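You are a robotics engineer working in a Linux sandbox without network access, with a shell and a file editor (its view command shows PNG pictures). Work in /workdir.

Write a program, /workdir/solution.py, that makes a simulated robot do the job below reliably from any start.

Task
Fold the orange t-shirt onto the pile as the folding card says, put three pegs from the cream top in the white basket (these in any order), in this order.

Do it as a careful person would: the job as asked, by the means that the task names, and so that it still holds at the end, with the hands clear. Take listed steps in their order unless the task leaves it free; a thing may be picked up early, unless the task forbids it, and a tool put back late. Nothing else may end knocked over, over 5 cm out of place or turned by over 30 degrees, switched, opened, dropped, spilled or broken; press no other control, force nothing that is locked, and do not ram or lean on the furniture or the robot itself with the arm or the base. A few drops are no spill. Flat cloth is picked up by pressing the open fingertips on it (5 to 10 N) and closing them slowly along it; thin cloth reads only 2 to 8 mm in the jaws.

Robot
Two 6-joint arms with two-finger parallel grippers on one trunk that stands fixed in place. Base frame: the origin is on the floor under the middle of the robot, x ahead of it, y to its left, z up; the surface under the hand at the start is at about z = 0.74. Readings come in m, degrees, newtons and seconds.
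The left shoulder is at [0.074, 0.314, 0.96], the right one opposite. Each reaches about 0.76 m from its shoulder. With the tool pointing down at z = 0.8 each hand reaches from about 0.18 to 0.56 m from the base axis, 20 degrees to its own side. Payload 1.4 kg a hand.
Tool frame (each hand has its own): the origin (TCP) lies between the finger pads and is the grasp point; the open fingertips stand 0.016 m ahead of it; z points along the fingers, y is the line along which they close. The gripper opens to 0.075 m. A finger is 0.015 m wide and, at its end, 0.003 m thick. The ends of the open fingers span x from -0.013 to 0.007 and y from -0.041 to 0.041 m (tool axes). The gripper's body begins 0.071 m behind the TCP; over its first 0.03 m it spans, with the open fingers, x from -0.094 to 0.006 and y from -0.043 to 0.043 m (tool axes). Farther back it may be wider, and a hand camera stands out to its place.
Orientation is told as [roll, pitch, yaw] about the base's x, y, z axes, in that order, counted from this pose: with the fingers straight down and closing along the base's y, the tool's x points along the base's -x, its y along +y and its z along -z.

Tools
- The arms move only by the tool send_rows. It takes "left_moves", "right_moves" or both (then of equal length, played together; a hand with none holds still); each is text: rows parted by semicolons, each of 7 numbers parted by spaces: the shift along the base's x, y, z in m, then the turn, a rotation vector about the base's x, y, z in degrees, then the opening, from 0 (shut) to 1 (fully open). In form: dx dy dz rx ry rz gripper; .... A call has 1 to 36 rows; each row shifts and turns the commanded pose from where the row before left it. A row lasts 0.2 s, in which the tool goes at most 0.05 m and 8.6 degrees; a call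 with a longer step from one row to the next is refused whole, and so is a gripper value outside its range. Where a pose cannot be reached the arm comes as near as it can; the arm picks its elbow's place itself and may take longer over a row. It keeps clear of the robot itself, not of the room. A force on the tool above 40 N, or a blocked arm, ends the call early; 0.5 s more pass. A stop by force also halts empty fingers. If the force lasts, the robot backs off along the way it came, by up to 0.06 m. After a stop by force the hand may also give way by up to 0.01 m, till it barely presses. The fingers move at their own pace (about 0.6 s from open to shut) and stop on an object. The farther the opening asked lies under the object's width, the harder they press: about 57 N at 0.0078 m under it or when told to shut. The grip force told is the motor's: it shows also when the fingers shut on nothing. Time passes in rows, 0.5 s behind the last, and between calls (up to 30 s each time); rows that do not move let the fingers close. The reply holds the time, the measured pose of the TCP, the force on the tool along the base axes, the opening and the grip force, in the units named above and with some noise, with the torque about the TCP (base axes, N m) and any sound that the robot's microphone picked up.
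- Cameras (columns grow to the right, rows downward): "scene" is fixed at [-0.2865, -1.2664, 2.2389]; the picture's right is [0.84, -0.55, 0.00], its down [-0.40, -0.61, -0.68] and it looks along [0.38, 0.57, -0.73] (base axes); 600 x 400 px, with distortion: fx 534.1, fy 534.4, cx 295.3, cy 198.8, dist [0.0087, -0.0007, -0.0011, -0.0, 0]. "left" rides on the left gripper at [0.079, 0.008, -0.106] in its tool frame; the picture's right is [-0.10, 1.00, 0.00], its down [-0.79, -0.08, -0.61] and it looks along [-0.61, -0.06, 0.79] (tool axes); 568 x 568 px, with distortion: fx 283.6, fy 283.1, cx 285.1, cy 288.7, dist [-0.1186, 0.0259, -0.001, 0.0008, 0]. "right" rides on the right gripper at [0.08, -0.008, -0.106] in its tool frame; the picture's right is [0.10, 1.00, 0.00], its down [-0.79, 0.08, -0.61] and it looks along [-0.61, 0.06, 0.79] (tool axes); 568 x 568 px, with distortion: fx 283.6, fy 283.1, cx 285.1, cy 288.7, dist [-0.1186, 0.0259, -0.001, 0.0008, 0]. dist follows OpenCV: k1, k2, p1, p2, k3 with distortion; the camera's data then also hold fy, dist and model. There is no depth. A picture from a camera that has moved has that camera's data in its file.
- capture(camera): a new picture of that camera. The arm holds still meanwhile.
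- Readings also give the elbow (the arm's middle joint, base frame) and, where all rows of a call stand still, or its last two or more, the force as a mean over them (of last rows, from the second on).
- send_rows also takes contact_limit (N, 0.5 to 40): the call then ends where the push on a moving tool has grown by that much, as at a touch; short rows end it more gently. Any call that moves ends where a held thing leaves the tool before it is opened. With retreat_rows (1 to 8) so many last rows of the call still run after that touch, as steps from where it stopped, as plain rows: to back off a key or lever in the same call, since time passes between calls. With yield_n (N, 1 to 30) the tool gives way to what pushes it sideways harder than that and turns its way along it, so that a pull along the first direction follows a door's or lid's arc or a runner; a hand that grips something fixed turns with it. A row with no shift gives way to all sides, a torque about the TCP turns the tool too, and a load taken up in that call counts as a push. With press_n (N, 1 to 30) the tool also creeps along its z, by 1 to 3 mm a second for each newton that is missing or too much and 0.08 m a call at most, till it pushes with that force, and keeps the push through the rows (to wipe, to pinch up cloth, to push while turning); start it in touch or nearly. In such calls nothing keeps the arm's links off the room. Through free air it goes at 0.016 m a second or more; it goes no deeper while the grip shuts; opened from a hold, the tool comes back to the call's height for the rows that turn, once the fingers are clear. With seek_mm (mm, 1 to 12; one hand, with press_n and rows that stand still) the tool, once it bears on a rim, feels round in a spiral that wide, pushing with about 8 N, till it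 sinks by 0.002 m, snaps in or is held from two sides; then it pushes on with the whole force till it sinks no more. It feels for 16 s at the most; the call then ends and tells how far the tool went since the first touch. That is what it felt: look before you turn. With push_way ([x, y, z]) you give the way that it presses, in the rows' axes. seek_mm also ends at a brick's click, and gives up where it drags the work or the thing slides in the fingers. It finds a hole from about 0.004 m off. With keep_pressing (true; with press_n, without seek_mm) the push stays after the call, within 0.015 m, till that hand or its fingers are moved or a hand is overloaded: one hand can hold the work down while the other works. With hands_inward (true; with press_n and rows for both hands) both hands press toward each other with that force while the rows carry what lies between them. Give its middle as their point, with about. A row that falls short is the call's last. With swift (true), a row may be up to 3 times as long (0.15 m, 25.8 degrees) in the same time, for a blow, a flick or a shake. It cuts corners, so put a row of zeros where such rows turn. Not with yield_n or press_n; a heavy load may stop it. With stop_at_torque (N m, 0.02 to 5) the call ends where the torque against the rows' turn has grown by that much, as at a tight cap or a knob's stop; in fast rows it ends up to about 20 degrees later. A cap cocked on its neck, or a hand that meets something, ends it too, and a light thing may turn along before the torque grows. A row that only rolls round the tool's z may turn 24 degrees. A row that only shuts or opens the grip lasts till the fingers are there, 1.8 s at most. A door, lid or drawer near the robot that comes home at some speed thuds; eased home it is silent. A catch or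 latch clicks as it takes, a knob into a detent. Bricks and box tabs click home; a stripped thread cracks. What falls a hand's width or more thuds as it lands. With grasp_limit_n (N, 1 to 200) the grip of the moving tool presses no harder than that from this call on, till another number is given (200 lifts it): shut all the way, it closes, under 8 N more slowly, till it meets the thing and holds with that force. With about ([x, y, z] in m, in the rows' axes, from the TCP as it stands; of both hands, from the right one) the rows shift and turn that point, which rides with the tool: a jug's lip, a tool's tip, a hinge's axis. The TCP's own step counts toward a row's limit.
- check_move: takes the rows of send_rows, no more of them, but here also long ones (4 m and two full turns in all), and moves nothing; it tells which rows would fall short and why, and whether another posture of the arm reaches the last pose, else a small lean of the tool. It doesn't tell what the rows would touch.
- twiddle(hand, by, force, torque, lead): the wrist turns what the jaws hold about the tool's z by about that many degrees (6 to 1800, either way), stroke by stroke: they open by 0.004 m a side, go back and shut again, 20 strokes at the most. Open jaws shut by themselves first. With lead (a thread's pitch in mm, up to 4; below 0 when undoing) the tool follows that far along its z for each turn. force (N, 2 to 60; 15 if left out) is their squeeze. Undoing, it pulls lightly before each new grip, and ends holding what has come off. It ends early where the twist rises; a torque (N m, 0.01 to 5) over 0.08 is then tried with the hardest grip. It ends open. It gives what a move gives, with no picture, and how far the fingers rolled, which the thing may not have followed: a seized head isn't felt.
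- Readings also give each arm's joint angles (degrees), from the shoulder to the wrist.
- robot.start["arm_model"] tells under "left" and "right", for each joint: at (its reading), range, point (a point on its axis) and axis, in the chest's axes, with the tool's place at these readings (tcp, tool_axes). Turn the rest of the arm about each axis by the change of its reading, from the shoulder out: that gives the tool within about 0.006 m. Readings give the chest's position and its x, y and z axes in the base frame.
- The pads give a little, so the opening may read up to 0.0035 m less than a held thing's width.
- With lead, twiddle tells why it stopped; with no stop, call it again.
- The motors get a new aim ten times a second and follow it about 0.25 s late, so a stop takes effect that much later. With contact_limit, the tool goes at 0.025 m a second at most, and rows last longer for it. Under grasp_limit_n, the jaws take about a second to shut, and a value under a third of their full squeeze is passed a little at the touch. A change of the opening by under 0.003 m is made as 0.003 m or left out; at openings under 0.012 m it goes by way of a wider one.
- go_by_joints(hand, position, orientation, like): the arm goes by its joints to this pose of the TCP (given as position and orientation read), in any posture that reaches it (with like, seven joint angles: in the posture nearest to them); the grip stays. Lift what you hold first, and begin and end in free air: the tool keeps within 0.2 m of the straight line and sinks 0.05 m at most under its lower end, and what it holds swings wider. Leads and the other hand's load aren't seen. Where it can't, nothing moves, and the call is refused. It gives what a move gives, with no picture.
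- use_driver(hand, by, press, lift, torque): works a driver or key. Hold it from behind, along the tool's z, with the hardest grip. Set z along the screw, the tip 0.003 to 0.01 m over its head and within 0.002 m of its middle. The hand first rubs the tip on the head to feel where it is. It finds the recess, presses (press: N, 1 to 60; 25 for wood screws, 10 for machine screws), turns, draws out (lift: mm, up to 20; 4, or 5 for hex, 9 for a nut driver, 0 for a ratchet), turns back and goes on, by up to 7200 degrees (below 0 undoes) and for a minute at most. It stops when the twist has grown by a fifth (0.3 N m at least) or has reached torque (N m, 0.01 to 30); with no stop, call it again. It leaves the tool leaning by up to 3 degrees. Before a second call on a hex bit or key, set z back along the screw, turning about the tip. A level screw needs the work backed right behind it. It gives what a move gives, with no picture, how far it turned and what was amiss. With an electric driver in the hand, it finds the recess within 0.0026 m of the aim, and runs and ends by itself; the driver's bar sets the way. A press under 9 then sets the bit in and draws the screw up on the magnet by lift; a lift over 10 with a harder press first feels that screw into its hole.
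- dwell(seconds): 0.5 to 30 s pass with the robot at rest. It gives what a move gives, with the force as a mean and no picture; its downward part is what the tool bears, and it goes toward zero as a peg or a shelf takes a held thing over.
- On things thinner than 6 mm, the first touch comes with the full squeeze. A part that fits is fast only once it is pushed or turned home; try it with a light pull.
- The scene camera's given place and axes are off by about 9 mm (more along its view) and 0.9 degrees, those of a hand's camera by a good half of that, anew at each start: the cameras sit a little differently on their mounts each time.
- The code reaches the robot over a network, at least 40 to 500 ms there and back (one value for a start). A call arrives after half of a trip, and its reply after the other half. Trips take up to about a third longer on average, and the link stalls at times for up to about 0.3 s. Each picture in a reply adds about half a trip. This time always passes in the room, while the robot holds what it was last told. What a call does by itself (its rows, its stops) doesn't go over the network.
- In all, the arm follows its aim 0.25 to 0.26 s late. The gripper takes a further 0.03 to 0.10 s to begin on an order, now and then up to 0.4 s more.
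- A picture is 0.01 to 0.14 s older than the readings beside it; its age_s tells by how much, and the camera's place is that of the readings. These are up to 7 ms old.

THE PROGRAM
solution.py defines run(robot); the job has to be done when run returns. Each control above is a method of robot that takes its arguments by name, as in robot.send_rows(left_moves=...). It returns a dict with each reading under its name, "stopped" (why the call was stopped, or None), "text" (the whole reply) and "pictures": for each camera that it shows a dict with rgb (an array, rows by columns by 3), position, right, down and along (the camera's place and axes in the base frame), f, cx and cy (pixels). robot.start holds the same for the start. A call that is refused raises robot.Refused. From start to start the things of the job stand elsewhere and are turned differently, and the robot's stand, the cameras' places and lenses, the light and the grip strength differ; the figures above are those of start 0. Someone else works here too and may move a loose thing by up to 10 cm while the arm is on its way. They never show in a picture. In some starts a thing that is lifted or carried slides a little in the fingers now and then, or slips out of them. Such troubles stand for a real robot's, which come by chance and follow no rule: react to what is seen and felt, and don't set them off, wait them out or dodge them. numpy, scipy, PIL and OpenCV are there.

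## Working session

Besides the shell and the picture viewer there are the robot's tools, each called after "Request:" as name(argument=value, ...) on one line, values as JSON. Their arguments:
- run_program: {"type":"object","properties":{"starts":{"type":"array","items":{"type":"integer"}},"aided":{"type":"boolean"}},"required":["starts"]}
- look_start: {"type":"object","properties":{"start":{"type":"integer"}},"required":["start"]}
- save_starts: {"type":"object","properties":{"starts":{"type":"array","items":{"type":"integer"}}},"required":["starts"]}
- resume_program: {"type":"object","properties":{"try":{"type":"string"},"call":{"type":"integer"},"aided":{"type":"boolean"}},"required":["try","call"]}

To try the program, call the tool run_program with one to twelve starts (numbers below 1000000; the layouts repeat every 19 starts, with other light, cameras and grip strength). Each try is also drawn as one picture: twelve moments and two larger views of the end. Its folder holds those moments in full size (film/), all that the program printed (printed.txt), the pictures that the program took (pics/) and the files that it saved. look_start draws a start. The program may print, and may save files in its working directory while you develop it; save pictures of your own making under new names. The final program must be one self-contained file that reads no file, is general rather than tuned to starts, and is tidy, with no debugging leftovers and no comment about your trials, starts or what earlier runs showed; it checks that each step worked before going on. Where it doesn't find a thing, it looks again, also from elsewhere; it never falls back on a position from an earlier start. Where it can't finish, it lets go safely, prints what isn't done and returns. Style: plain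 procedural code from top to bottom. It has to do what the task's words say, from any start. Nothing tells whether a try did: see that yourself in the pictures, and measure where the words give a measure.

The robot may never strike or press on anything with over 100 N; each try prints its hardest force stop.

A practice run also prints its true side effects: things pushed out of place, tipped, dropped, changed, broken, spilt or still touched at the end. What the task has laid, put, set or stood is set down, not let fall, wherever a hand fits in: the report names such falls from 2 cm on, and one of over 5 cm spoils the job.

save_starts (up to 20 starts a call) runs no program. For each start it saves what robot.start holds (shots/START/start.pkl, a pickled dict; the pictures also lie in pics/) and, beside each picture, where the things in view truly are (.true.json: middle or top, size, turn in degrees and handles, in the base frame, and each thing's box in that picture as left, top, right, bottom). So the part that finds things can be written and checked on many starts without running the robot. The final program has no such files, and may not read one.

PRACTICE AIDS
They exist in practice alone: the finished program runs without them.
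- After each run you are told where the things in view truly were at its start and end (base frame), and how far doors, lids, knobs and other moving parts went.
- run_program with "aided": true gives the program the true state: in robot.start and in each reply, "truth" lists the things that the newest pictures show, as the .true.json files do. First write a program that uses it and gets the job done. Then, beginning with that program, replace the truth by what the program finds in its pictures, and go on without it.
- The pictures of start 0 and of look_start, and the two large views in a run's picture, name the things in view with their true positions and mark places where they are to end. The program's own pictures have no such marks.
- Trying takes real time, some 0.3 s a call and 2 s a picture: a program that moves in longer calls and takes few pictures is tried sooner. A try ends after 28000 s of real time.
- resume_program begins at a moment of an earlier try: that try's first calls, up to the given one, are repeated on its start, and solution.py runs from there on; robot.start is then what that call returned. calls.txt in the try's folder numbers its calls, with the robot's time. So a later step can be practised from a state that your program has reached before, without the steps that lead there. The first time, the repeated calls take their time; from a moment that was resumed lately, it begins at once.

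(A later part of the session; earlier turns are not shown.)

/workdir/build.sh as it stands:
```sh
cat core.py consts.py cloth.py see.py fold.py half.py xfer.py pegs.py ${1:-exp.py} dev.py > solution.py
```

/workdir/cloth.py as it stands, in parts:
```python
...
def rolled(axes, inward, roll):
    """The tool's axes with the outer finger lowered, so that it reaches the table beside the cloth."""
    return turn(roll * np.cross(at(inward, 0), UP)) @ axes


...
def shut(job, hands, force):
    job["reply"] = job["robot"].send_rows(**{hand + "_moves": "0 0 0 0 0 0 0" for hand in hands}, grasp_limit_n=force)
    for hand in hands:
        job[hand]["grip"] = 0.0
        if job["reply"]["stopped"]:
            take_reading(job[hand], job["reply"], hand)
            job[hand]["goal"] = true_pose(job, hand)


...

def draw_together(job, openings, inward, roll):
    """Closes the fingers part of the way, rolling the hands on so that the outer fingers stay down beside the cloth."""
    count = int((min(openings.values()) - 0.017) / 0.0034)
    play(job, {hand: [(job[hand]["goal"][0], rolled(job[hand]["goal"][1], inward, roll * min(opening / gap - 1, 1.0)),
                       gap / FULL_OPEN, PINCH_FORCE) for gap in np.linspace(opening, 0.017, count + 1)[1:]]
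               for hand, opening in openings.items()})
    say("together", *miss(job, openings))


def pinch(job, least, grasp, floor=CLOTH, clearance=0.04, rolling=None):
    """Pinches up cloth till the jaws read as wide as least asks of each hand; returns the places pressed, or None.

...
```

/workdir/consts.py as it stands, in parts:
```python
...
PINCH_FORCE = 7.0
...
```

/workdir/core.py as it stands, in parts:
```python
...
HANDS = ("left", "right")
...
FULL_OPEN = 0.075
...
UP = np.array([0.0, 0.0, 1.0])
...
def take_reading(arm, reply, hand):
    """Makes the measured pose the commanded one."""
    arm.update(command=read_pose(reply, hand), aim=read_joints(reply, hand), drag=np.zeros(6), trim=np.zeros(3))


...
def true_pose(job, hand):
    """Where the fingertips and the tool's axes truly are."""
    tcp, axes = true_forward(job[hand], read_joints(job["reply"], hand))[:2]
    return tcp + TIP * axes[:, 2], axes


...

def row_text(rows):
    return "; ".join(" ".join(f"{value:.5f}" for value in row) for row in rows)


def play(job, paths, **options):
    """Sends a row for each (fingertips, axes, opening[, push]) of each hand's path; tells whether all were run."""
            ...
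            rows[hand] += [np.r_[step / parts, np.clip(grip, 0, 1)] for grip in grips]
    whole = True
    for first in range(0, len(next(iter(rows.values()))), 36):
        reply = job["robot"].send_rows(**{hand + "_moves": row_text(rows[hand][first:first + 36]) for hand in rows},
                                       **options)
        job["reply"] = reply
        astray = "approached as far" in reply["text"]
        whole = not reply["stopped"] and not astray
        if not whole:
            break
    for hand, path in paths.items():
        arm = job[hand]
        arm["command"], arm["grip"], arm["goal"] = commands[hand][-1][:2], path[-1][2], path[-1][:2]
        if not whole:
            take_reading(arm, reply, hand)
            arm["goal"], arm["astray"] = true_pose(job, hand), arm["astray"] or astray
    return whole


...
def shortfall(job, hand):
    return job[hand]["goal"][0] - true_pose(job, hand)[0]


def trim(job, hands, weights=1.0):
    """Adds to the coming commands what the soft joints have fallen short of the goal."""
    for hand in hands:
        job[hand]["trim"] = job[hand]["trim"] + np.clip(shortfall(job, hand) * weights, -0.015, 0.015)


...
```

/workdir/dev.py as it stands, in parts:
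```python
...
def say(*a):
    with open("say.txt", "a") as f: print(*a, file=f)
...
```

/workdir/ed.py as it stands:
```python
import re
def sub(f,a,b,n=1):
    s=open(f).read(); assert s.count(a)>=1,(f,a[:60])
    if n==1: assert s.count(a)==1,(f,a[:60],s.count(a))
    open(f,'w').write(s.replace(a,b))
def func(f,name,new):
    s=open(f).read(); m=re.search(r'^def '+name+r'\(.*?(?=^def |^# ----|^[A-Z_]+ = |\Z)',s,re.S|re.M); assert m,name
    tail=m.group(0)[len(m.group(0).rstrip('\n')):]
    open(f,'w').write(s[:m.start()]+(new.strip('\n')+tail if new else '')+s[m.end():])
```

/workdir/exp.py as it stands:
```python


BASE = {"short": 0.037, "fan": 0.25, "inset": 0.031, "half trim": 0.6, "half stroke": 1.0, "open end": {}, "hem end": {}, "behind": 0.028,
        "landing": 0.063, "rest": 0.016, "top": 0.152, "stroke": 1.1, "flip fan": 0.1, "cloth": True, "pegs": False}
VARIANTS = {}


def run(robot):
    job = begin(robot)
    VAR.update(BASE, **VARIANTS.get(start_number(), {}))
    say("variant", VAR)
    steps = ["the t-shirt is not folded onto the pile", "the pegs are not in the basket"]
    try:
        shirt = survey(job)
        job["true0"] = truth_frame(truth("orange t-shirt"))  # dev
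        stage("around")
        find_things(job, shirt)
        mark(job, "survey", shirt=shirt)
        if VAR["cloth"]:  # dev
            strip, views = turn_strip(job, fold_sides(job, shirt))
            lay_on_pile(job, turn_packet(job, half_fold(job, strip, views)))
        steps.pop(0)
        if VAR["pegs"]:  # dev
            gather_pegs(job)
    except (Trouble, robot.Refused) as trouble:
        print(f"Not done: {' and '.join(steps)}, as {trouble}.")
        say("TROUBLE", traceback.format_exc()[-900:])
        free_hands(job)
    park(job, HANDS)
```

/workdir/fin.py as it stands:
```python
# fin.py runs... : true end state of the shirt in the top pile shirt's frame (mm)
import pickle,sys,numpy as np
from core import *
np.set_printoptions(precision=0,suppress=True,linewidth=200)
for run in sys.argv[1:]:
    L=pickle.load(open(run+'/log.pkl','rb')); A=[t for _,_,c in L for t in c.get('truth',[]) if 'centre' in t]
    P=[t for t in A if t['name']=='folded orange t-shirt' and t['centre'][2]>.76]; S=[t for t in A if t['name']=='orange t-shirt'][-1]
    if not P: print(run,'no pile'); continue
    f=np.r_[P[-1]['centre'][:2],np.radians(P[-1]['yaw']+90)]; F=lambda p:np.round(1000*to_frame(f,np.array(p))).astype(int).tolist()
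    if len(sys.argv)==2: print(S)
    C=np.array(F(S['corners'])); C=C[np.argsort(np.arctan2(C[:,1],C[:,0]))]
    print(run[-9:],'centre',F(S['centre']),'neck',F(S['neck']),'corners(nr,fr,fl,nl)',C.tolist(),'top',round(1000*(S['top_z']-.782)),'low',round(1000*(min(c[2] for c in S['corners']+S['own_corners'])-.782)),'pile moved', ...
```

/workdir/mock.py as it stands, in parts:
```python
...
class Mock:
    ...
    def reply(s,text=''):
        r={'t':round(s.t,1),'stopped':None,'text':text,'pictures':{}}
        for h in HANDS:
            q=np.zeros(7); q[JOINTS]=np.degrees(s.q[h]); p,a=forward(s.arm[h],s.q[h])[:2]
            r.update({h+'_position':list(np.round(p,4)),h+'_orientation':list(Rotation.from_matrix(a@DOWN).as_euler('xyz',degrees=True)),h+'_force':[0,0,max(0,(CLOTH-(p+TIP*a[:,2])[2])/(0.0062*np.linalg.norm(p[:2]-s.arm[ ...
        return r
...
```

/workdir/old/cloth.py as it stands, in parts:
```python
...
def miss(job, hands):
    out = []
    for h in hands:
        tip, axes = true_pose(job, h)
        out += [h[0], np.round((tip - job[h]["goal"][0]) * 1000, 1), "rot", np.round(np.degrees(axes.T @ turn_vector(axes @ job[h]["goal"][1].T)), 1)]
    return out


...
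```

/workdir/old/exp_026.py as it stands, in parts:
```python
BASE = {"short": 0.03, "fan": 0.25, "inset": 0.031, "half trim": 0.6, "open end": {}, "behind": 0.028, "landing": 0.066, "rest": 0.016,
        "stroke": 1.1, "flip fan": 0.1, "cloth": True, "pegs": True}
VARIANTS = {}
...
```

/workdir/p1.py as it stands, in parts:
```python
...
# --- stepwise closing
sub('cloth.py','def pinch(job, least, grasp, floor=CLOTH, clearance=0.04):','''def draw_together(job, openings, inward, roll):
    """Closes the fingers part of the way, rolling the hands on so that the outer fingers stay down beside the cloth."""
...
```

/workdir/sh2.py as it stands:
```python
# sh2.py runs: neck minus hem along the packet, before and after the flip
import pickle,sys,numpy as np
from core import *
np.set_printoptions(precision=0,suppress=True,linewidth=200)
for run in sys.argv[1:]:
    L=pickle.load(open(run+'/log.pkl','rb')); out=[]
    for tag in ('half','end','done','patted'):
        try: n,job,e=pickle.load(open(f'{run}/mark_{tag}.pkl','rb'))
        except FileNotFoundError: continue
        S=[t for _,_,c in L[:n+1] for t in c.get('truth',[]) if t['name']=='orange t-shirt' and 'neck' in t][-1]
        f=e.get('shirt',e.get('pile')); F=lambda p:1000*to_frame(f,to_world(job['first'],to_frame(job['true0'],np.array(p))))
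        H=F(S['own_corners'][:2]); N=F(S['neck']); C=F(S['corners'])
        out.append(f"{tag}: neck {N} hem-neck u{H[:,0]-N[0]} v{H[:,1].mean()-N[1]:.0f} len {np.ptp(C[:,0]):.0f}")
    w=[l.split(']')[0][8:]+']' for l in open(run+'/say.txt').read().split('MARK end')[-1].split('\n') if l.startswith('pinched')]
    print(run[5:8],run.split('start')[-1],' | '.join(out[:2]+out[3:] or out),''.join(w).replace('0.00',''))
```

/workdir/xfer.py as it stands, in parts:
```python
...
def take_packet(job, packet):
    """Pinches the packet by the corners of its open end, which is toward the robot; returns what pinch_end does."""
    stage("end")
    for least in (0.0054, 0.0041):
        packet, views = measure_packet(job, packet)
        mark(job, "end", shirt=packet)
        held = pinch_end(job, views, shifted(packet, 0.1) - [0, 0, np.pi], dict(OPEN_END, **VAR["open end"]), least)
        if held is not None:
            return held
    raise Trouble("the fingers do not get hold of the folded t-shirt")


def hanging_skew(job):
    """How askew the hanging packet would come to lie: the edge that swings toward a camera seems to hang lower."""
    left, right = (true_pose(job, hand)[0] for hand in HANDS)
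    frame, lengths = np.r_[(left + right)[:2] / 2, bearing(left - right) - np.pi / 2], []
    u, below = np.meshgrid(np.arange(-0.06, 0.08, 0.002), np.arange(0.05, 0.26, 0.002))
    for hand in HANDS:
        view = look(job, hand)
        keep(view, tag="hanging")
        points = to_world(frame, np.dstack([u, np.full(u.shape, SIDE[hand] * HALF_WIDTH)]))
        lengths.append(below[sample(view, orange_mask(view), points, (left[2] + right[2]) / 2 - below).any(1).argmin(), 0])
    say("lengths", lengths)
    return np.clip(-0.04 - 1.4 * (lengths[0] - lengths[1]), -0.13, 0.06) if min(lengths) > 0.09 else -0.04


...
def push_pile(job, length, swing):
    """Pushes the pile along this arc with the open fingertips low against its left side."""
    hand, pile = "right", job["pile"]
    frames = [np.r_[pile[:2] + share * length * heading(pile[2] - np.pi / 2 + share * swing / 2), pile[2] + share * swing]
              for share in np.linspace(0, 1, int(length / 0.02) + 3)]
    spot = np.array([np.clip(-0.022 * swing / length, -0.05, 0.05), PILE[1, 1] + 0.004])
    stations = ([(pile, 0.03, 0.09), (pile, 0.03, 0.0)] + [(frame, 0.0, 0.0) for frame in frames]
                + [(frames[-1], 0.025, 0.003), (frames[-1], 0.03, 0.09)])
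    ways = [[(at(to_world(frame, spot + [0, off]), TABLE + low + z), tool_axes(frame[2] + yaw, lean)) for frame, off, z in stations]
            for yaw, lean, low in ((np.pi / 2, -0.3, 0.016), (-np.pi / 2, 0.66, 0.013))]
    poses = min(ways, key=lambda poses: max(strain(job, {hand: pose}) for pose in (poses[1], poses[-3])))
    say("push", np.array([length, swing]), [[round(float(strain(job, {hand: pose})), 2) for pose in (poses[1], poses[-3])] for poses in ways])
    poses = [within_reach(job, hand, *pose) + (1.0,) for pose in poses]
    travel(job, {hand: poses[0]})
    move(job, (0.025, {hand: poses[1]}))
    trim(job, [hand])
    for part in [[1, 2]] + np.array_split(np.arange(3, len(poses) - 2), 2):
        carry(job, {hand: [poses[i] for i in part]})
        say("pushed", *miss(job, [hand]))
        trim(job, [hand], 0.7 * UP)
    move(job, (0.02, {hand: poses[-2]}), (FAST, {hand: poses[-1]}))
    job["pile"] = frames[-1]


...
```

View /workdir/v/b.png

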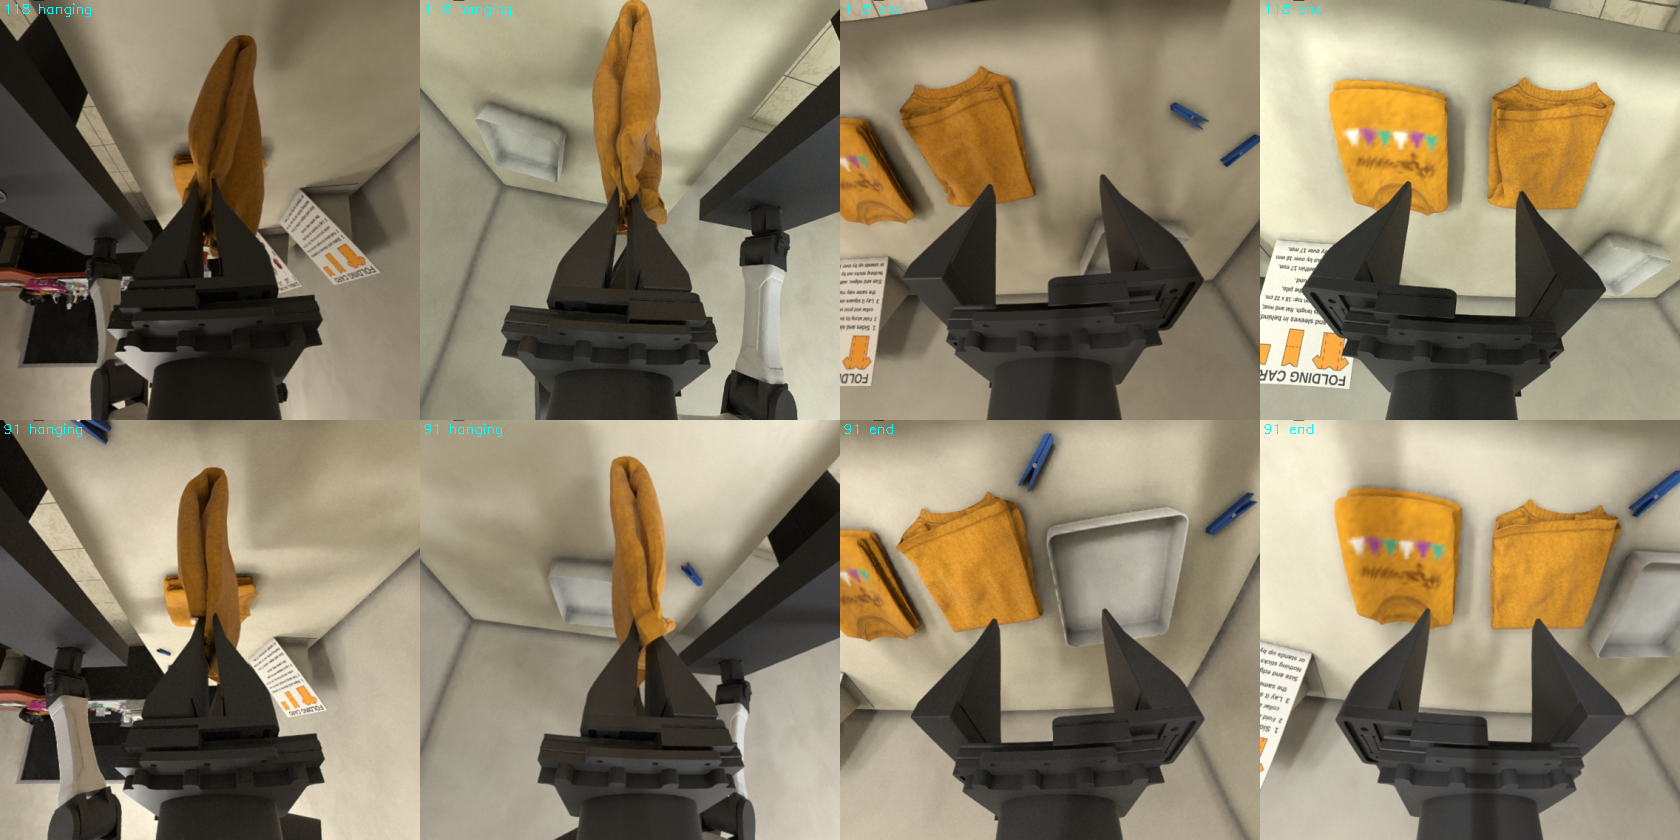

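```bash
cd /workdir && cat > t2.py <<'EOF'
import pickle,sys,numpy as np
np.set_printoptions(precision=1,suppress=True,linewidth=200)
for run in sys.argv[1:]:
    L=[l for l in pickle.load(open(run+'/log.pkl','rb')) if 'left_position' in l[2]]
    for k in range(1,len(L)-1):
        name,kw,r=L[k]
        if r.get('stopped'):
            for h in ('left','right'):
                if h+'_moves' not in kw:
                    P=lambda j:np.array(L[j][2][h+'_position'])*1000
                    print(run[-6:],k,r['stopped'][15:70],'| idle',h,P(k)-P(k-1),P(k+1)-P(k) if h+'_moves' not in L[k+1][1] else '',L[k-1][2][h+'_force'][2],r[h+'_force'][2])
EOF
python3 t2.py runs/029_start118 runs/029_start91 runs/026_start25 runs/026_start70 | cut -c1-170; python3 - <<'EOF'
import pickle
L=pickle.load(open('/workdir/runs/029_start118/log.pkl','rb'))
print(L[113][2]['text'][:900])
for k in (111,112,113,114): print(k,[x for x in L[k][1]],L[k][2].get('right_position'),L[k][2].get('right_force'))
L=pickle.load(open('/workdir/runs/026_start25/log.pkl','rb'))
print([r['stopped'] for _,_,r in L if r.get('stopped')][-1])
EOF
```

```text
art118 74 11 (left hand): the held thing left the tool; the comma | idle right [2.7 1.3 1.7] [0.1 0.2 0.2] 6.3 1.4
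tart91 105 3 (right hand): the force on the tool passed its limit  | idle left [ 0.1 -0.4 -0.1] [0.  0.1 0. ] 0.9 -0.1
tart25 109 10 (left hand): the force on the tool changed by as muc | idle right [ 0.  -0.5 -0.1] [0. 0. 0.] 1.3 0.6
tart25 123 9 (left hand): the force on the tool changed by as much | idle right [ 0.  -0.1  0. ] [0. 0. 0.] 0.8 0.1
tart25 138 10 (right hand): the force on the tool changed by as mu | idle left [ 0.   0.3 -0.2] [0. 0. 0.] 1.1 0.3
tart25 153 10 (left hand): the force on the tool changed by as muc | idle right [-0.1  0.3 -0.1] [0. 0. 0.] 1.9 0.3
tart25 159 10 (left hand): the force on the tool changed by as muc | idle right [0.  0.2 0. ] [0. 0. 0.] -0.4 0.4
tart70 86 4 (right hand): the force on the tool passed its limit  | idle left [ 0.1 -0.4  0. ] [0. 0. 0.] 0.4 0.9
tart70 130 10 (left hand): the force on the tool changed by as muc | idle right [ 0.  -0.5 -0.1] [0. 0. 0.] 1.8 0.3
tart70 137 10 (left hand): the force on the tool changed by as muc | idle right [-0.1 -0.2  0. ] [0. 0. 0.] -0.3 -0.5
tart70 145 8 (left hand): the force on the tool changed by as much | idle right [-0.3 -0.1 -0.1] [0.  0.  0.1] 0.1 -0.6
tart70 151 10 (left hand): the force on the tool changed by as muc | idle right [0. 0. 0.] [0. 0. 0.] -0.8 -0.2
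tart70 160 9 (right hand): the force on the tool changed by as muc | idle left [ 0.1 -0.1 -0.2] [0. 0. 0.] 2.0 0.0
tart70 166 10 (right hand): the force on the tool changed by as mu | idle left [0. 0. 0.] [0. 0. 0.] 0.6 0.7
tart70 175 10 (left hand): the force on the tool changed by as muc | idle right [ 0.4 -0.1  0. ] [0. 0. 0.] -2.1 1.0
t: 188.9
left_position: [0.2771, 0.1421, 0.7632]
left_orientation: [19.6, -24.6, -94.3]
left_force: [-0.5, 0.7, 2.0]
left_mean force: [1.54, 0.19, 4.1]
left_moment: [0.04, 0.04, 0.02]
left_width: 0.016
left_gripper_force: 4.1
left_joint angles: [38.2, 10.9, 0.0, 159.3, -20.3, 82.0, -49.6]
left_elbow: [0.1149, 0.257, 1.219]
right_position: [0.2851, 0.0192, 0.7709]
right_orientation: [-19.8, -30.1, 100.7]
right_force: [-0.3, -1.1, 1.4]
right_mean force: [0.38, -0.07, 6.19]
right_moment: [-0.06, 0.05, 0.0]
right_width: 0.0068
right_gripper_force: 49.0
right_joint angles: [56.6, 26.2, 0.0, 133.1, -14.5, 85.0, -37.2]
right_elbow: [0.1349, -0.1859, 1.197]
left joints allow a turn about the tool's z of: [40.0, -50.0]
chest position: [-0.0002, 0.0, 0.9602]
chest axes: [[1.0, 0.0, 0.0001], [0.0, 1.0, 0.0], [-0.0001, 0.0, 1.0]]
stopped in row 11 (left hand): the held thing left the tool; the comma
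111 ['left_moves'] [0.2824, 0.0179, 0.7692] [0.0, -0.9, 5.7]
112 ['left_moves'] [0.2824, 0.0179, 0.7692] [1.0, -0.3, 6.3]
113 ['left_moves'] [0.2851, 0.0192, 0.7709] [-0.3, -1.1, 1.4]
114 ['left_moves', 'grasp_limit_n'] [0.2852, 0.0194, 0.7711] [-0.5, -0.7, 2.6]
stopped in row 10 (left hand): the force on the tool changed by as much as was asked; the commanded pose now lies on the row's line, as far along as the tool got
```

```bash
cd /workdir && cat > p2.py <<'EOF'
from ed import *
sub('core.py','''        if not whole:
            take_reading(arm, reply, hand)
            arm["goal"], arm["astray"] = true_pose(job, hand), arm["astray"] or astray
    return whole''','''        arm["astray"] = arm["astray"] or astray
    if not whole:
        note_stop(job, HANDS if reply["stopped"] else paths)
    return whole''')
sub('core.py','''def row_text(rows):''','''def note_stop(job, hands=HANDS):
    """A stop leaves the hands, also one that stood still, commanded to where they are."""
    for hand in hands:
        take_reading(job[hand], job["reply"], hand)
        job[hand]["goal"] = true_pose(job, hand)


def row_text(rows):''')
sub('cloth.py','''        if job["reply"]["stopped"]:
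            take_reading(job[hand], job["reply"], hand)
            job[hand]["goal"] = true_pose(job, hand)
''','''    if job["reply"]["stopped"]:
        note_stop(job)
''')
func('cloth.py','draw_together','''
def draw_together(job, openings, inward, roll):
    """Closes the fingers part of the way, rolling the hands on so that the outer fingers stay down beside the cloth."""
    count = int((min(openings.values()) - 0.021) / 0.0034)
    paths = {hand: [(job[hand]["goal"][0], rolled(job[hand]["goal"][1], inward, roll * min(opening / gap - 1, 1.0)),
                     gap / FULL_OPEN, PINCH_FORCE) for gap in np.linspace(opening, 0.021, count + 1)[1:]]
             for hand, opening in openings.items()}
    if not play(job, paths):
        play(job, {hand: path[-1:] for hand, path in paths.items()})
    say("together", *miss(job, openings))
''')
sub('xfer.py','for least in (0.0054, 0.0041):','for least in (0.005, 0.0041):')
sub('xfer.py','np.clip(-0.04 - 1.4 * (lengths[0] - lengths[1]), -0.13, 0.06) if min(lengths) > 0.09 else -0.04','np.clip(-0.03 - 1.6 * (lengths[0] - lengths[1]), -0.12, 0.04) if min(lengths) > 0.09 else -0.03')
sub('xfer.py','((np.pi / 2, -0.3, 0.016), (-np.pi / 2, 0.66, 0.013))','((np.pi / 2, -0.3, 0.012), (-np.pi / 2, 0.66, 0.012))')
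sub('xfer.py','''        trim(job, [hand], 0.7 * UP)
''','''        if shortfall(job, hand)[2] < -0.002:
            trim(job, [hand], 0.7 * UP)
''')
sub('xfer.py','''        say("pushed", *miss(job, [hand]))''','''        say("pushed", *miss(job, [hand]), job["reply"][hand + "_force"][2])''')
sub('exp.py','"short": 0.037','"short": 0.033')
sub('exp.py','"pegs": False','"pegs": True')
EOF
python3 p2.py && sed -n '/^def play/,/^def find_commands/p' core.py | tail -22; python3 - <<'EOF'
import pickle
L=pickle.load(open('/workdir/runs/029_start151/log.pkl','rb'))
A=[t for _,_,c in L for t in c.get('truth',[])]
print([t for t in A if t['name']=='orange t-shirt'][-1]); print([t for t in A if t['name']=='folded orange t-shirt'][-1])
EOF
```

```text
        for hand, step in steps.items():
            grips = np.linspace(commands[hand][i][2], commands[hand][i + 1][2], parts + 1)[1:]
            rows[hand] += [np.r_[step / parts, np.clip(grip, 0, 1)] for grip in grips]
    whole = True
    for first in range(0, len(next(iter(rows.values()))), 36):
        reply = job["robot"].send_rows(**{hand + "_moves": row_text(rows[hand][first:first + 36]) for hand in rows},
                                       **options)
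        job["reply"] = reply
        astray = "approached as far" in reply["text"]
        whole = not reply["stopped"] and not astray
        if not whole:
            break
    for hand, path in paths.items():
        arm = job[hand]
        arm["command"], arm["grip"], arm["goal"] = commands[hand][-1][:2], path[-1][2], path[-1][:2]
        arm["astray"] = arm["astray"] or astray
    if not whole:
        note_stop(job, HANDS if reply["stopped"] else paths)
    return whole


def find_commands(job, hands):
{'name': 'orange t-shirt', 'centre': [0.438, -0.58, 0.793], 'corners': [[0.345, -0.664, 0.794], [0.55, -0.651, 0.798], [0.549, -0.487, 0.788], [0.339, -0.497, 0.787]], 'top_z': 0.81, 'own_corners': [[0.544, -0.552, 0.798], [0.543, -0.589, 0.8], [0.456, -0.544, 0.791], [0.451, -0.633, 0.795]], 'lies_open': 0.27, 'neck': [0.536, -0.578, 0.798]}
{'name': 'folded orange t-shirt', 'centre': [0.443, -0.57, 0.75], 'size': [0.189, 0.229, 0.021], 'yaw': -93.0, 'tilt': 0, 'foot_top_z': [0.738, 0.762]}
```

```bash
cd /workdir && sh build.sh && python3 sv.py v/a.png 9 near,far,turned runs/029_start{90,89,118,151,91,78}; grep -hE '^(NEAR|WIDTH)' runs/029_start{90,89,118,151,91,78}/say.txt | cut -c1-40 | tr '\n' ' ' | sed 's/NEAR/\nNEAR/g' | cut -c1-130
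```

```text
NEAR [0.0826 0.0987] WIDTH [0.1643 0.1987] [ 0.0014 -0.0012] WIDTH [0.1756 0.1908] [-0.001   0.0012] WIDTH [0.153  0.1853] [0.0115
NEAR [0.0899 0.0903] WIDTH [0.1719 0.1895] [ 0.0005 -0.0005] WIDTH [0.1779 0.185 ] [-0.      0.0001] WIDTH [0.17  0.182] [ 0.0006 
NEAR [0.0843 0.0994] WIDTH [0.1738 0.1883] [0.0007 0.0006] WIDTH [0.1761 0.1882] [-0.0001  0.0004] WIDTH [0.171  0.1812] [-0.0007 
NEAR [0.0653 0.0928] WIDTH [0.1396 0.1874] [-0.0162 -0.0018] WIDTH [0.1645 0.1812] [0.0012 0.0022] WIDTH [0.1548 0.1714] [ 0.0056 
NEAR [0.0841 0.0934] WIDTH [0.1839 0.1962] [0.0045 0.0031] WIDTH [0.1885 0.1921] [-0.008   0.0084] WIDTH [0.1816 0.1995] [-0.0009 
NEAR [0.0841 0.0856] WIDTH [0.1742 0.1951] [-0.0003 -0.0022] WIDTH [0.1761 0.184 ] [-0.0019  0.0027] WIDTH [0.1702 0.1808] [ 0.004
```

View /workdir/v/a.png

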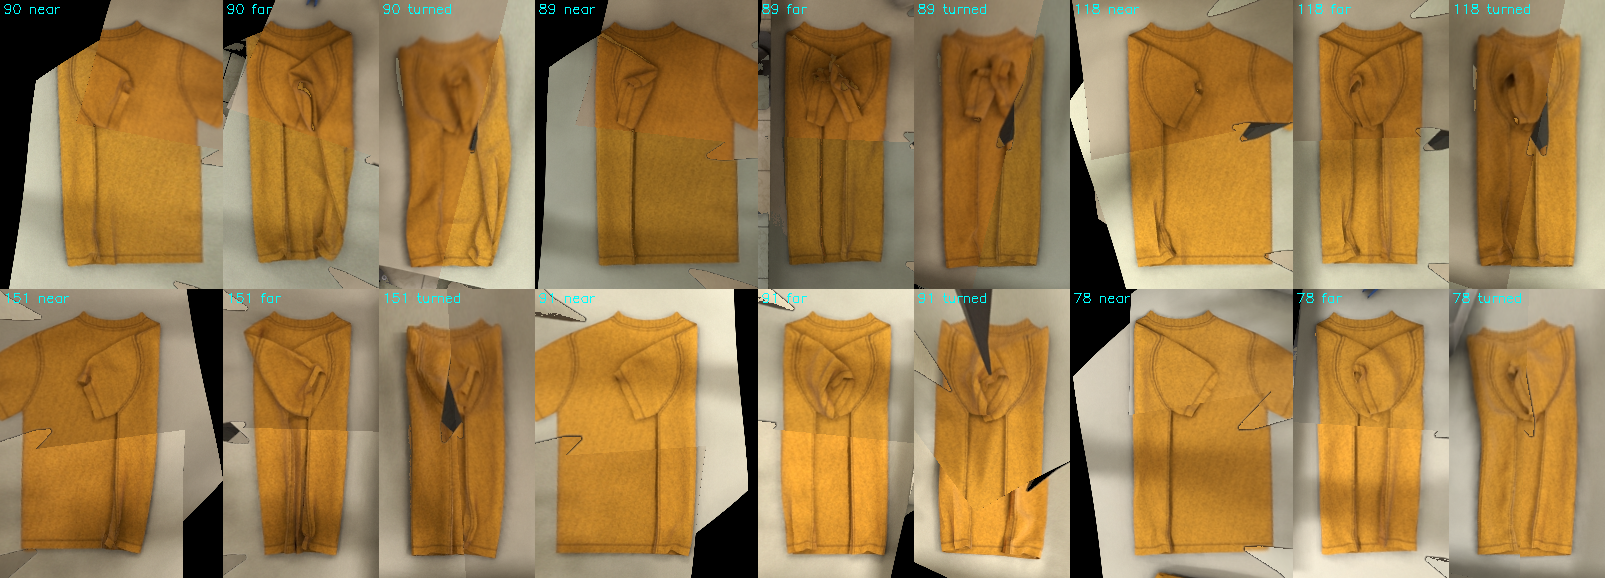

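Request:
run_program(starts=[77,100,83,85,86,88], aided=true)

```text
start 77: the program ran to its end; ended at 492 s after 251 calls; force stops 1, the hardest at 40 N; side effects: none; picture: runs/030_start77/film.png
truly, at the start (base frame, m): orange t-shirt middle [0.466, -0.179, 0.742], its own corners (two of the hem, then the upper outer ends) [[0.589, -0.437, 0.742], [0.261, -0.378, 0.742], [0.238, -0.021, 0.743], [0.735, -0.111, 0.743]], the middle of its top edge [0.502, 0.02, 0.742], 100% lying open; peg middle [0.259, -0.539, 0.746], turned -105.0 degrees; white basket top [0.684, 0.414, 0.744], turned 77.0 degrees; peg middle [0.449, 0.437, 0.746], turned 30.0 degrees; peg middle [0.571, 0.237, 0.746], turned 105.0 degrees
truly, at the end (base frame, m): orange t-shirt middle [0.443, -0.598, 0.794], its own corners (two of the hem, then the upper outer ends) [[0.554, -0.603, 0.797], [0.535, -0.674, 0.798], [0.47, -0.633, 0.794], [0.441, -0.605, 0.786]], the middle of its top edge [0.527, -0.626, 0.802], 28% lying open; peg middle [0.661, 0.424, 0.75], turned -10.0 degrees; white basket top [0.682, 0.413, 0.744], turned 76.0 degrees; peg middle [0.733, 0.367, 0.75], turned 91.0 degrees; peg middle [0.678, 0.469, 0.75], turned -11.0 degrees; folded orange t-shirt middle [0.443, -0.589, 0.771], turned -106.0 degrees; folded orange t-shirt middle [0.441, -0.59, 0.75], turned -108.0 degrees

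start 100: the program ran to its end; ended at 523 s after 263 calls; force stops 0; side effects: none; picture: runs/030_start100/film.png
truly, at the start (base frame, m): orange t-shirt middle [0.465, -0.242, 0.742], its own corners (two of the hem, then the upper outer ends) [[0.309, -0.002, 0.742], [0.642, -0.018, 0.742], [0.711, -0.368, 0.743], [0.207, -0.344, 0.743]], the middle of its top edge [0.455, -0.444, 0.742], 100% lying open; peg middle [0.44, 0.153, 0.746], turned 57.0 degrees; white basket top [0.76, 0.244, 0.744], turned 2.0 degrees; peg middle [0.249, -0.604, 0.746], turned 11.0 degrees; peg middle [0.431, 0.439, 0.746], turned 162.0 degrees
truly, at the end (base frame, m): orange t-shirt middle [0.426, -0.625, 0.793], its own corners (two of the hem, then the upper outer ends) [[0.537, -0.597, 0.8], [0.514, -0.69, 0.792], [0.437, -0.609, 0.789], [0.436, -0.624, 0.798]], the middle of its top edge [0.519, -0.647, 0.788], 27% lying open; peg middle [0.707, 0.294, 0.751], turned 174.0 degrees; white basket top [0.76, 0.241, 0.744], turned 0.0 degrees; peg middle [0.722, 0.265, 0.75], turned -2.0 degrees; peg middle [0.711, 0.265, 0.762], turned 180.0 degrees; folded orange t-shirt middle [0.432, -0.614, 0.771], turned -99.0 degrees; folded orange t-shirt middle [0.43, -0.615, 0.75], turned -101.0 degrees

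start 83: the program ran to its end; ended at 383 s after 227 calls; force stops 0; side effects: none; picture: runs/030_start83/film.png
truly, at the start (base frame, m): orange t-shirt middle [0.564, -0.191, 0.742], its own corners (two of the hem, then the upper outer ends) [[0.444, 0.068, 0.742], [0.771, 0.005, 0.742], [0.79, -0.352, 0.743], [0.294, -0.256, 0.743]], the middle of its top edge [0.525, -0.39, 0.742], 100% lying open; peg middle [0.373, -0.571, 0.746], turned 114.0 degrees; white basket top [0.552, 0.199, 0.744], turned -75.0 degrees; peg middle [0.348, 0.297, 0.746], turned -174.0 degrees; peg middle [0.34, 0.18, 0.746], turned 50.0 degrees; white basket middle [0.552, 0.199, 0.765], turned -75.0 degrees; folded orange t-shirt middle [0.556, -0.583, 0.771], turned -80.0 degrees; folded orange t-shirt middle [0.555, -0.574, 0.75], turned -82.0 degrees; blue scrap tray middle [0.38, -0.81, 0.751], turned -90.0 degrees
truly, at the end (base frame, m): orange t-shirt middle [0.566, -0.597, 0.791], its own corners (two of the hem, then the upper outer ends) [[0.67, -0.526, 0.794], [0.684, -0.596, 0.79], [0.577, -0.56, 0.787], [0.568, -0.62, 0.791]], the middle of its top edge [0.657, -0.567, 0.793], 28% lying open; peg middle [0.504, 0.215, 0.75], turned 170.0 degrees; white basket top [0.546, 0.2, 0.744], turned -75.0 degrees; peg middle [0.511, 0.161, 0.75], turned -40.0 degrees; peg middle [0.589, 0.178, 0.75], turned -101.0 degrees; white basket middle [0.546, 0.2, 0.765], turned -75.0 degrees; folded orange t-shirt middle [0.556, -0.58, 0.771], turned -77.0 degrees; folded orange t-shirt middle [0.556, -0.568, 0.75], turned -76.0 degrees

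start 85: the program ran to its end; ended at 469 s after 267 calls; force stops 0; side effects: none; picture: runs/030_start85/film.png
truly, at the start (base frame, m): orange t-shirt middle [0.464, -0.291, 0.742], its own corners (two of the hem, then the upper outer ends) [[0.332, -0.038, 0.742], [0.662, -0.086, 0.742], [0.697, -0.441, 0.743], [0.198, -0.369, 0.743]], the middle of its top edge [0.435, -0.492, 0.742], 100% lying open; peg middle [0.325, 0.187, 0.746], turned 14.0 degrees; white basket top [0.714, 0.191, 0.744], turned -161.0 degrees; peg middle [0.361, 0.283, 0.746], turned -129.0 degrees; peg middle [0.268, -0.806, 0.746], turned -33.0 degrees
truly, at the end (base frame, m): orange t-shirt middle [0.416, -0.653, 0.793], its own corners (two of the hem, then the upper outer ends) [[0.529, -0.616, 0.799], [0.531, -0.704, 0.793], [0.401, -0.632, 0.788], [0.408, -0.658, 0.79]], the middle of its top edge [0.515, -0.651, 0.788], 29% lying open; peg middle [0.662, 0.182, 0.75], turned 168.0 degrees; white basket top [0.708, 0.194, 0.744], turned -162.0 degrees; peg middle [0.685, 0.131, 0.75], turned 10.0 degrees; peg middle [0.691, 0.216, 0.75], turned -162.0 degrees; folded orange t-shirt middle [0.423, -0.647, 0.771], turned -91.0 degrees; folded orange t-shirt middle [0.425, -0.641, 0.75], turned -90.0 degrees

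start 86: the program ran to its end; ended at 232 s after 166 calls; force stops 0; side effects: none; picture: runs/030_start86/film.png
truly, at the start (base frame, m): orange t-shirt middle [0.515, -0.229, 0.742], its own corners (two of the hem, then the upper outer ends) [[0.688, -0.456, 0.742], [0.355, -0.466, 0.742], [0.259, -0.122, 0.743], [0.764, -0.107, 0.743]], the middle of its top edge [0.509, -0.026, 0.742], 100% lying open; peg middle [0.279, -0.692, 0.746], turned 87.0 degrees; white basket top [0.737, 0.261, 0.744], turned -5.0 degrees; peg middle [0.364, 0.388, 0.746], turned 28.0 degrees; peg middle [0.338, 0.171, 0.746], turned 116.0 degrees; folded orange t-shirt middle [0.466, -0.611, 0.771], turned -64.0 degrees; folded orange t-shirt middle [0.463, -0.611, 0.75], turned -66.0 degrees
truly, at the end (base frame, m): orange t-shirt middle [0.487, -0.134, 0.748], its own corners (two of the hem, then the upper outer ends) [[0.302, -0.267, 0.755], [0.266, -0.164, 0.753], [0.602, -0.112, 0.753], [0.602, -0.16, 0.784]], the middle of its top edge [0.665, -0.046, 0.742], 54% lying open; peg middle [0.279, -0.692, 0.746], turned 87.0 degrees; white basket top [0.737, 0.261, 0.744], turned -5.0 degrees; peg middle [0.364, 0.388, 0.746], turned 28.0 degrees; peg middle [0.338, 0.171, 0.746], turned 116.0 degrees; folded orange t-shirt middle [0.466, -0.611, 0.771], turned -64.0 degrees; folded orange t-shirt middle [0.463, -0.611, 0.75], turned -66.0 degrees
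Not done: the t-shirt is not folded onto the pile and the pegs are not in the basket, as the fingers do not get hold of the hem.

start 88: the program ran to its end; ended at 428 s after 242 calls; force stops 0; side effects: none; picture: runs/030_start88/film.png
truly, at the start (base frame, m): orange t-shirt middle [0.515, -0.129, 0.742], its own corners (two of the hem, then the upper outer ends) [[0.687, -0.356, 0.742], [0.354, -0.365, 0.742], [0.26, -0.02, 0.743], [0.764, -0.008, 0.743]], the middle of its top edge [0.51, 0.074, 0.742], 100% lying open; peg middle [0.302, -0.567, 0.746], turned 100.0 degrees; white basket top [0.774, 0.462, 0.744], turned 83.0 degrees; peg middle [0.459, 0.412, 0.746], turned -123.0 degrees; peg middle [0.37, 0.468, 0.746], turned 174.0 degrees; folded orange t-shirt middle [0.495, -0.55, 0.771], turned -92.0 degrees; folded orange t-shirt middle [0.493, -0.549, 0.75], turned -95.0 degrees; blue scrap tray middle [0.33, -0.76, 0.751], turned -90.0 degrees; folding card middle [0.762, -0.578, 0.881], turned -83.0 degrees
truly, at the end (base frame, m): orange t-shirt middle [0.495, -0.555, 0.792], its own corners (two of the hem, then the upper outer ends) [[0.597, -0.532, 0.794], [0.603, -0.576, 0.794], [0.499, -0.518, 0.799], [0.519, -0.582, 0.792]], the middle of its top edge [0.592, -0.555, 0.791], 28% lying open; peg middle [0.72, 0.446, 0.75], turned 164.0 degrees; white basket top [0.772, 0.462, 0.744], turned 83.0 degrees; peg middle [0.735, 0.461, 0.751], turned 160.0 degrees; peg middle [0.734, 0.447, 0.763], turned -9.0 degrees; folded orange t-shirt middle [0.498, -0.548, 0.771], turned -91.0 degrees; folded orange t-shirt middle [0.497, -0.551, 0.75], turned -93.0 degrees; blue scrap tray middle [0.33, -0.76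, 0.751], turned -90.0 degrees
```

```bash
cd /workdir; cat > rep.sh <<'EOF'
R="$@"; python3 fin.py $R | cut -c1-190; python3 sh2.py $R | cut -c1-200
for r in $R; do echo == $r; grep -hE '^(lengths|DONE|HOME|TROUBLE)' $r/say.txt | sed -E 's/ rot \[[^]]*\]//g; s/np.float64//g; s/0000000+[0-9]*//g' | cut -c1-120 | tr '\n' ' '; echo; grep -h "stop=[^N]" $r/say.txt | grep -v "as much as was asked" | cut -c1-150; done
EOF
sh rep.sh runs/030_*; awk '/^MARK far/,0' runs/030_start86/say.txt | grep -vE '^  (#|line)' | sed -E 's/ rot \[[^]]*\]//g; s/array//g' | cut -c1-150 | head -70
```

```text
_start100 centre [-4, -12] neck [91, -19] corners(nr,fr,fl,nl) [[-90, -101], [88, -119], [109, 81], [-97, 83]] top 31 low -4 pile moved [-22.  -1.] -22.0
0_start77 centre [2, -9] neck [91, -12] corners(nr,fr,fl,nl) [[-75, -98], [119, -84], [112, 86], [-94, 77]] top 35 low 1 pile moved [0. 4.] 0.0
0_start83 centre [6, -19] neck [101, -10] corners(nr,fr,fl,nl) [[-89, -112], [119, -92], [121, 77], [-90, 76]] top 26 low -15 pile moved [0. 3.] 3.0
0_start85 centre [-7, -6] neck [92, -2] corners(nr,fr,fl,nl) [[-102, -98], [105, -107], [111, 82], [-86, 91]] top 35 low 3 pile moved [-8. -1.] 4.0
0_start86 centre [228, 420] neck [427, 421] corners(nr,fr,fl,nl) [[398, 329], [410, 521], [24, 544], [0, 360]] top 2 low -40 pile moved [0. 0.] 0.0
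0_start88 centre [-3, -7] neck [94, -5] corners(nr,fr,fl,nl) [[-94, -105], [112, -85], [107, 85], [-99, 82]] top 29 low 4 pile moved [3. 2.] 1.0
030 100 half: neck [102.  -8.] hem-neck u[ -1. -25.] v7 len 198 | end: neck [107.  -1.] hem-neck u[ -1. -25.] v7 len 197 | patted: neck [ 85. -19.] hem-neck u[9. 4.] v7 len 204 [43, 67][7]
030 77 half: neck [87.  8.] hem-neck u[0. 6.] v3 len 192 | end: neck [94.  9.] hem-neck u[ 1. 12.] v6 len 200 | patted: neck [ 91. -12.] hem-neck u[20. 19.] v-7 len 208 [72, 58]
030 83 half: neck [ 93. -11.] hem-neck u[5. 3.] v2 len 191 | end: neck [94. -2.] hem-neck u[6. 7.] v1 len 205 | patted: neck [95. -1.] hem-neck u[21. 19.] v2 len 213 [64, 7]
030 85 half: neck [ 91. -17.] hem-neck u[10.  6.] v16 len 205 | end: neck [94. -4.] hem-neck u[11.  7.] v16 len 213 | patted: neck [91.  1.] hem-neck u[14. 19.] v-6 len 209 [43, 76][65]
030 86  [24, 22][16, 32][28][02, 0.0][0.0, 0.0][0.0, 0.0][0.0, 0.0][0.0, 0.0][0.0, 0.0][0.0, 0.0][0.0, 0.0]
030 88 half: neck [97.  8.] hem-neck u[-16.  -3.] v-3 len 197 | end: neck [103.   5.] hem-neck u[-15.  -4.] v-4 len 196 | patted: neck [94. -3.] hem-neck u[ 6. 11.] v0 len 208 [75, 58]
== runs/030_start100
lengths [(0.158), (0.176)] DONE ([-5.0, -10.0], -56, 43, 'top', 39) HOME [ -27.7156  -11.3445 -399.8337] true [ -22.0168   -0.5122 -383.9724] ([-4.0, -12.0], -49, 37, 'top', 31) 
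  #179 send_rows [] t=343.8 wall=2202 stop=stopped in row 12 (left hand): the arm was blocked; the commanded pose is now the measured one | l [0.4172,
  #180 send_rows [] t=345.7 wall=2205 stop=stopped in row 3 (left hand): the arm was blocked; the commanded pose is now the measured one | l [0.4157, 
== runs/030_start77
lengths [(0.128), (0.162)] DONE ([3.0, -8.0], 61, 106, 'top', 39) HOME [-4.0564 -8.9928 53.1155] true [0.0074 4.     0.    ] ([2.0, -9.0], 60, 109, 'top', 35) 
  #140 send_rows [] t=280.6 wall=1939 stop=stopped in row 2 (right hand): the force on the tool passed its limit at 40 N (the readings are from after 
== runs/030_start83
lengths [(0.156), (0.166)] DONE ([6.0, -7.0], 36, 8, 'top', 34) HOME [ 3.4184 -1.4951 78.5452] true [ 0.0564  2.9995 52.3599] ([6.0, -19.0], 47, 4, 'top', 26) 
== runs/030_start85
lengths [(0.162), (0.178)] DONE ([-6.0, 1.0], -65, -106, 'top', 37) HOME [-7.5293 -4.2459 82.1561] true [-7.9967 -1.026  69.8132] ([-7.0, -6.0], -45, -89, 'top', 35) 
== runs/030_start86
TROUBLE Traceback (most recent call last): 
  #48 send_rows [] t=72.8 wall=575 stop=stopped in row 9 (left hand): the held thing left the tool; the commanded pose is now the measured one | l [0.
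  #126 send_rows [] t=187.6 wall=1123 stop=stopped in row 2 (right hand): the arm was blocked (arm near the robot's body); the commanded pose is now t
  #142 send_rows [] t=203.9 wall=1184 stop=stopped in row 1 (right hand): the arm was blocked (hand on the robot's body); the commanded pose is now th
== runs/030_start88
lengths [(0.17), (0.178)] DONE ([-3.0, -4.0], 62, 28, 'top', 32) HOME [ 1.7592 -8.0374 57.6757] true [ 2.9709  2.0429 17.4533] ([-3.0, -7.0], 54, 28, 'top', 29) 
MARK far call 63
folding place 0.6350229274185533 [ 0.2599 -0.2055  0.3   ] [ 0.1618 -0.04  ] (([ 0.26, -0.01]), np.float64(0.6288899220999247))
above r [-1.6 -1.   0. ] l [7.3 1.7 5.8]
down r [ 0.4 -0.9 -0.5] l [-1.8 -0.5  0.4]
slid r [-0.1 -3.8  1.3] l [-9.7  2.4  0.6]
slid r [-0.1 -0.4  1.1] l [ 3.6 -6.1  1.7]
near 0.7991802 [ -0.6498 -10.0667  87.2665]
WIDTH [0.1761 0.1871] [-0.0008  0.0028]
TURNED [ 4.5043 -5.0309 70.9367]
MARK turned call 71
WIDTH [0.1802 0.183 ] [0.0032 0.0015]
END 0.05979548228005714 {'left': ([-1.8081,  1.3367,  1.704 ]), 'right': ([-0.8222,  0.9865,  1.222 ])}
above l [0. 0. 0.] r [0. 0. 0.]
down l [0. 0. 0.] r [0. 0. 0.]
together l [-13.3  21.1 -28.4] r [-30.6   3.9 -22.8]
pinched [0.0002, 0.0] [0.1, 38.7] l [-13.7  20.9 -29.1] r [-31.1   4.  -22.7]
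above l [0. 0. 0.] r [0. 0. 0.]
down l [0. 0. 0.] r [0. 0. 0.]
together l [0. 0. 0.] r [0. 0. 0.]
pinched [0.0, 0.0] [38.6, 38.8] l [-0.1  3.6 -0.7] r [-2.4  1.1 -1.2]
above l [0. 0. 0.] r [0. 0. 0.]
down l [0. 0. 0.] r [0. 0. 0.]
together l [0. 0. 0.] r [0. 0. 0.]
pinched [0.0, 0.0] [39.0, 38.8] l [-8.9 -2.6 -0.2] r [-0.6 -0.5 -0.3]
above l [0. 0. 0.] r [0. 0. 0.]
down l [0. 0. 0.] r [0. 0. 0.]
together l [0. 0. 0.] r [0. 0. 0.]
pinched [0.0, 0.0] [35.6, 38.5] l [-7.6 -2.3 -0.2] r [-3.  -0.  -1.2]
astray l [-39.6  28.7 -41.9]
astray r [-9.8  2.2 -7.8]
near 0.8024778 [-6.4906 -1.6809  0.    ]
WIDTH [0.1818 0.1738] [-0.0018  0.0076]
WIDTH [0.1766 0.1848] [0.0073 0.0016]
END 0.0593562148081767 {'left': ([-0.4038,  1.7387,  2.0801]), 'right': ([-0.6737, -0.1506,  0.1241])}
above l [0. 0. 0.] r [0. 0. 0.]
down l [0. 0. 0.] r [0. 0. 0.]
together l [0. 0. 0.] r [0. 0. 0.]
pinched [0.0, 0.0] [36.4, 38.7] l [-4.   0.8 -0.3] r [-0.6  0.5 -0.5]
above l [0. 0. 0.] r [0. 0. 0.]
down l [0. 0. 0.] r [0. 0. 0.]
together l [0. 0. 0.] r [0. 0. 0.]
pinched [0.0, 0.0] [38.5, 38.9] l [-3.5 -0.7 -0.9] r [ 0.  -0.3  0. ]
above l [0. 0. 0.] r [0. 0. 0.]
down l [0. 0. 0.] r [0. 0. 0.]
together l [0. 0. 0.] r [0. 0. 0.]
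pinched [0.0, 0.0] [38.6, 38.3] l [-0.9  2.8 -1.3] r [0. 0. 0.]
above l [0. 0. 0.] r [0. 0. 0.]
down l [0. 0. 0.] r [0. 0. 0.]
together l [0. 0. 0.] r [0. 0. 0.]
pinched [0.0, 0.0] [39.5, 36.5] l [-4.8 -0.8 -1. ] r [ 0.2 -0.3  0.1]
TROUBLE Traceback (most recent call last):
  File "solution.py", line 1890, in run
    lay_on_pile(job, turn_packet(job, half_fold(job, strip, views)))
                                      ~~~~~~~~~^^^^^^^^^^^^^^^^^^^
  File "solution.py", line 1325, in half_fold
    raise Trouble("the fingers do not get hold of the hem")
<run_path>.Trouble: the fingers do not get hold of the hem

astray l [-44.   23.2 -25.6]
astray r [-1.6  3.3 -2.8]
```

```bash
cd /workdir && H=.15 python3 ctop.py v/a.png 6 0.001 packet:right,end:right,patted runs/030_start{77,100,83,85,88}; python3 vh.py v/b.png 4 450 far:left,far:right,turned:left,turned:right runs/030_start86; cat vh.py
```

```text
# vh.py out cols size tag:cam[:idx],... runs : raw shots; scene shots are cropped around the pile
import pickle,sys,cv2,numpy as np
from core import *
T=[];nc,N=int(sys.argv[2]),int(sys.argv[3])
for run in sys.argv[5:]:
    S=pickle.load(open(run+'/shots.pkl','rb'))
    for sp in sys.argv[4].split(','):
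        tag,cam,i=(sp.split(':')+['',''])[:3]
        V=[v for t,v in S if t==tag and (not cam or v['name']==cam)]
        if not V: T.append(np.zeros((N,N,3),np.uint8)); continue
        v=V[min(int(i or -1),len(V)-1)]; im=v['rgb']
        if v['name']=='scene':
            c=project(v,np.array([[.38,-.1,.85]]))[0].astype(int); im=cv2.getRectSubPix(np.ascontiguousarray(im),(160,160),(float(c[0]),float(c[1])))
        im=cv2.resize(np.ascontiguousarray(im),(N,N),interpolation=cv2.INTER_CUBIC if im.shape[0]<N else cv2.INTER_AREA); cv2.putText(im,run.split('start')[-1]+' '+tag,(3,13),0,0.45,(0,255,255),1); T.append(im)
while len(T)%nc: T.append(T[0]*0)
cv2.imwrite(sys.argv[1],np.vstack([np.hstack(T[i:i+nc]) for i in range(0,len(T),nc)])[:,:,::-1])
```

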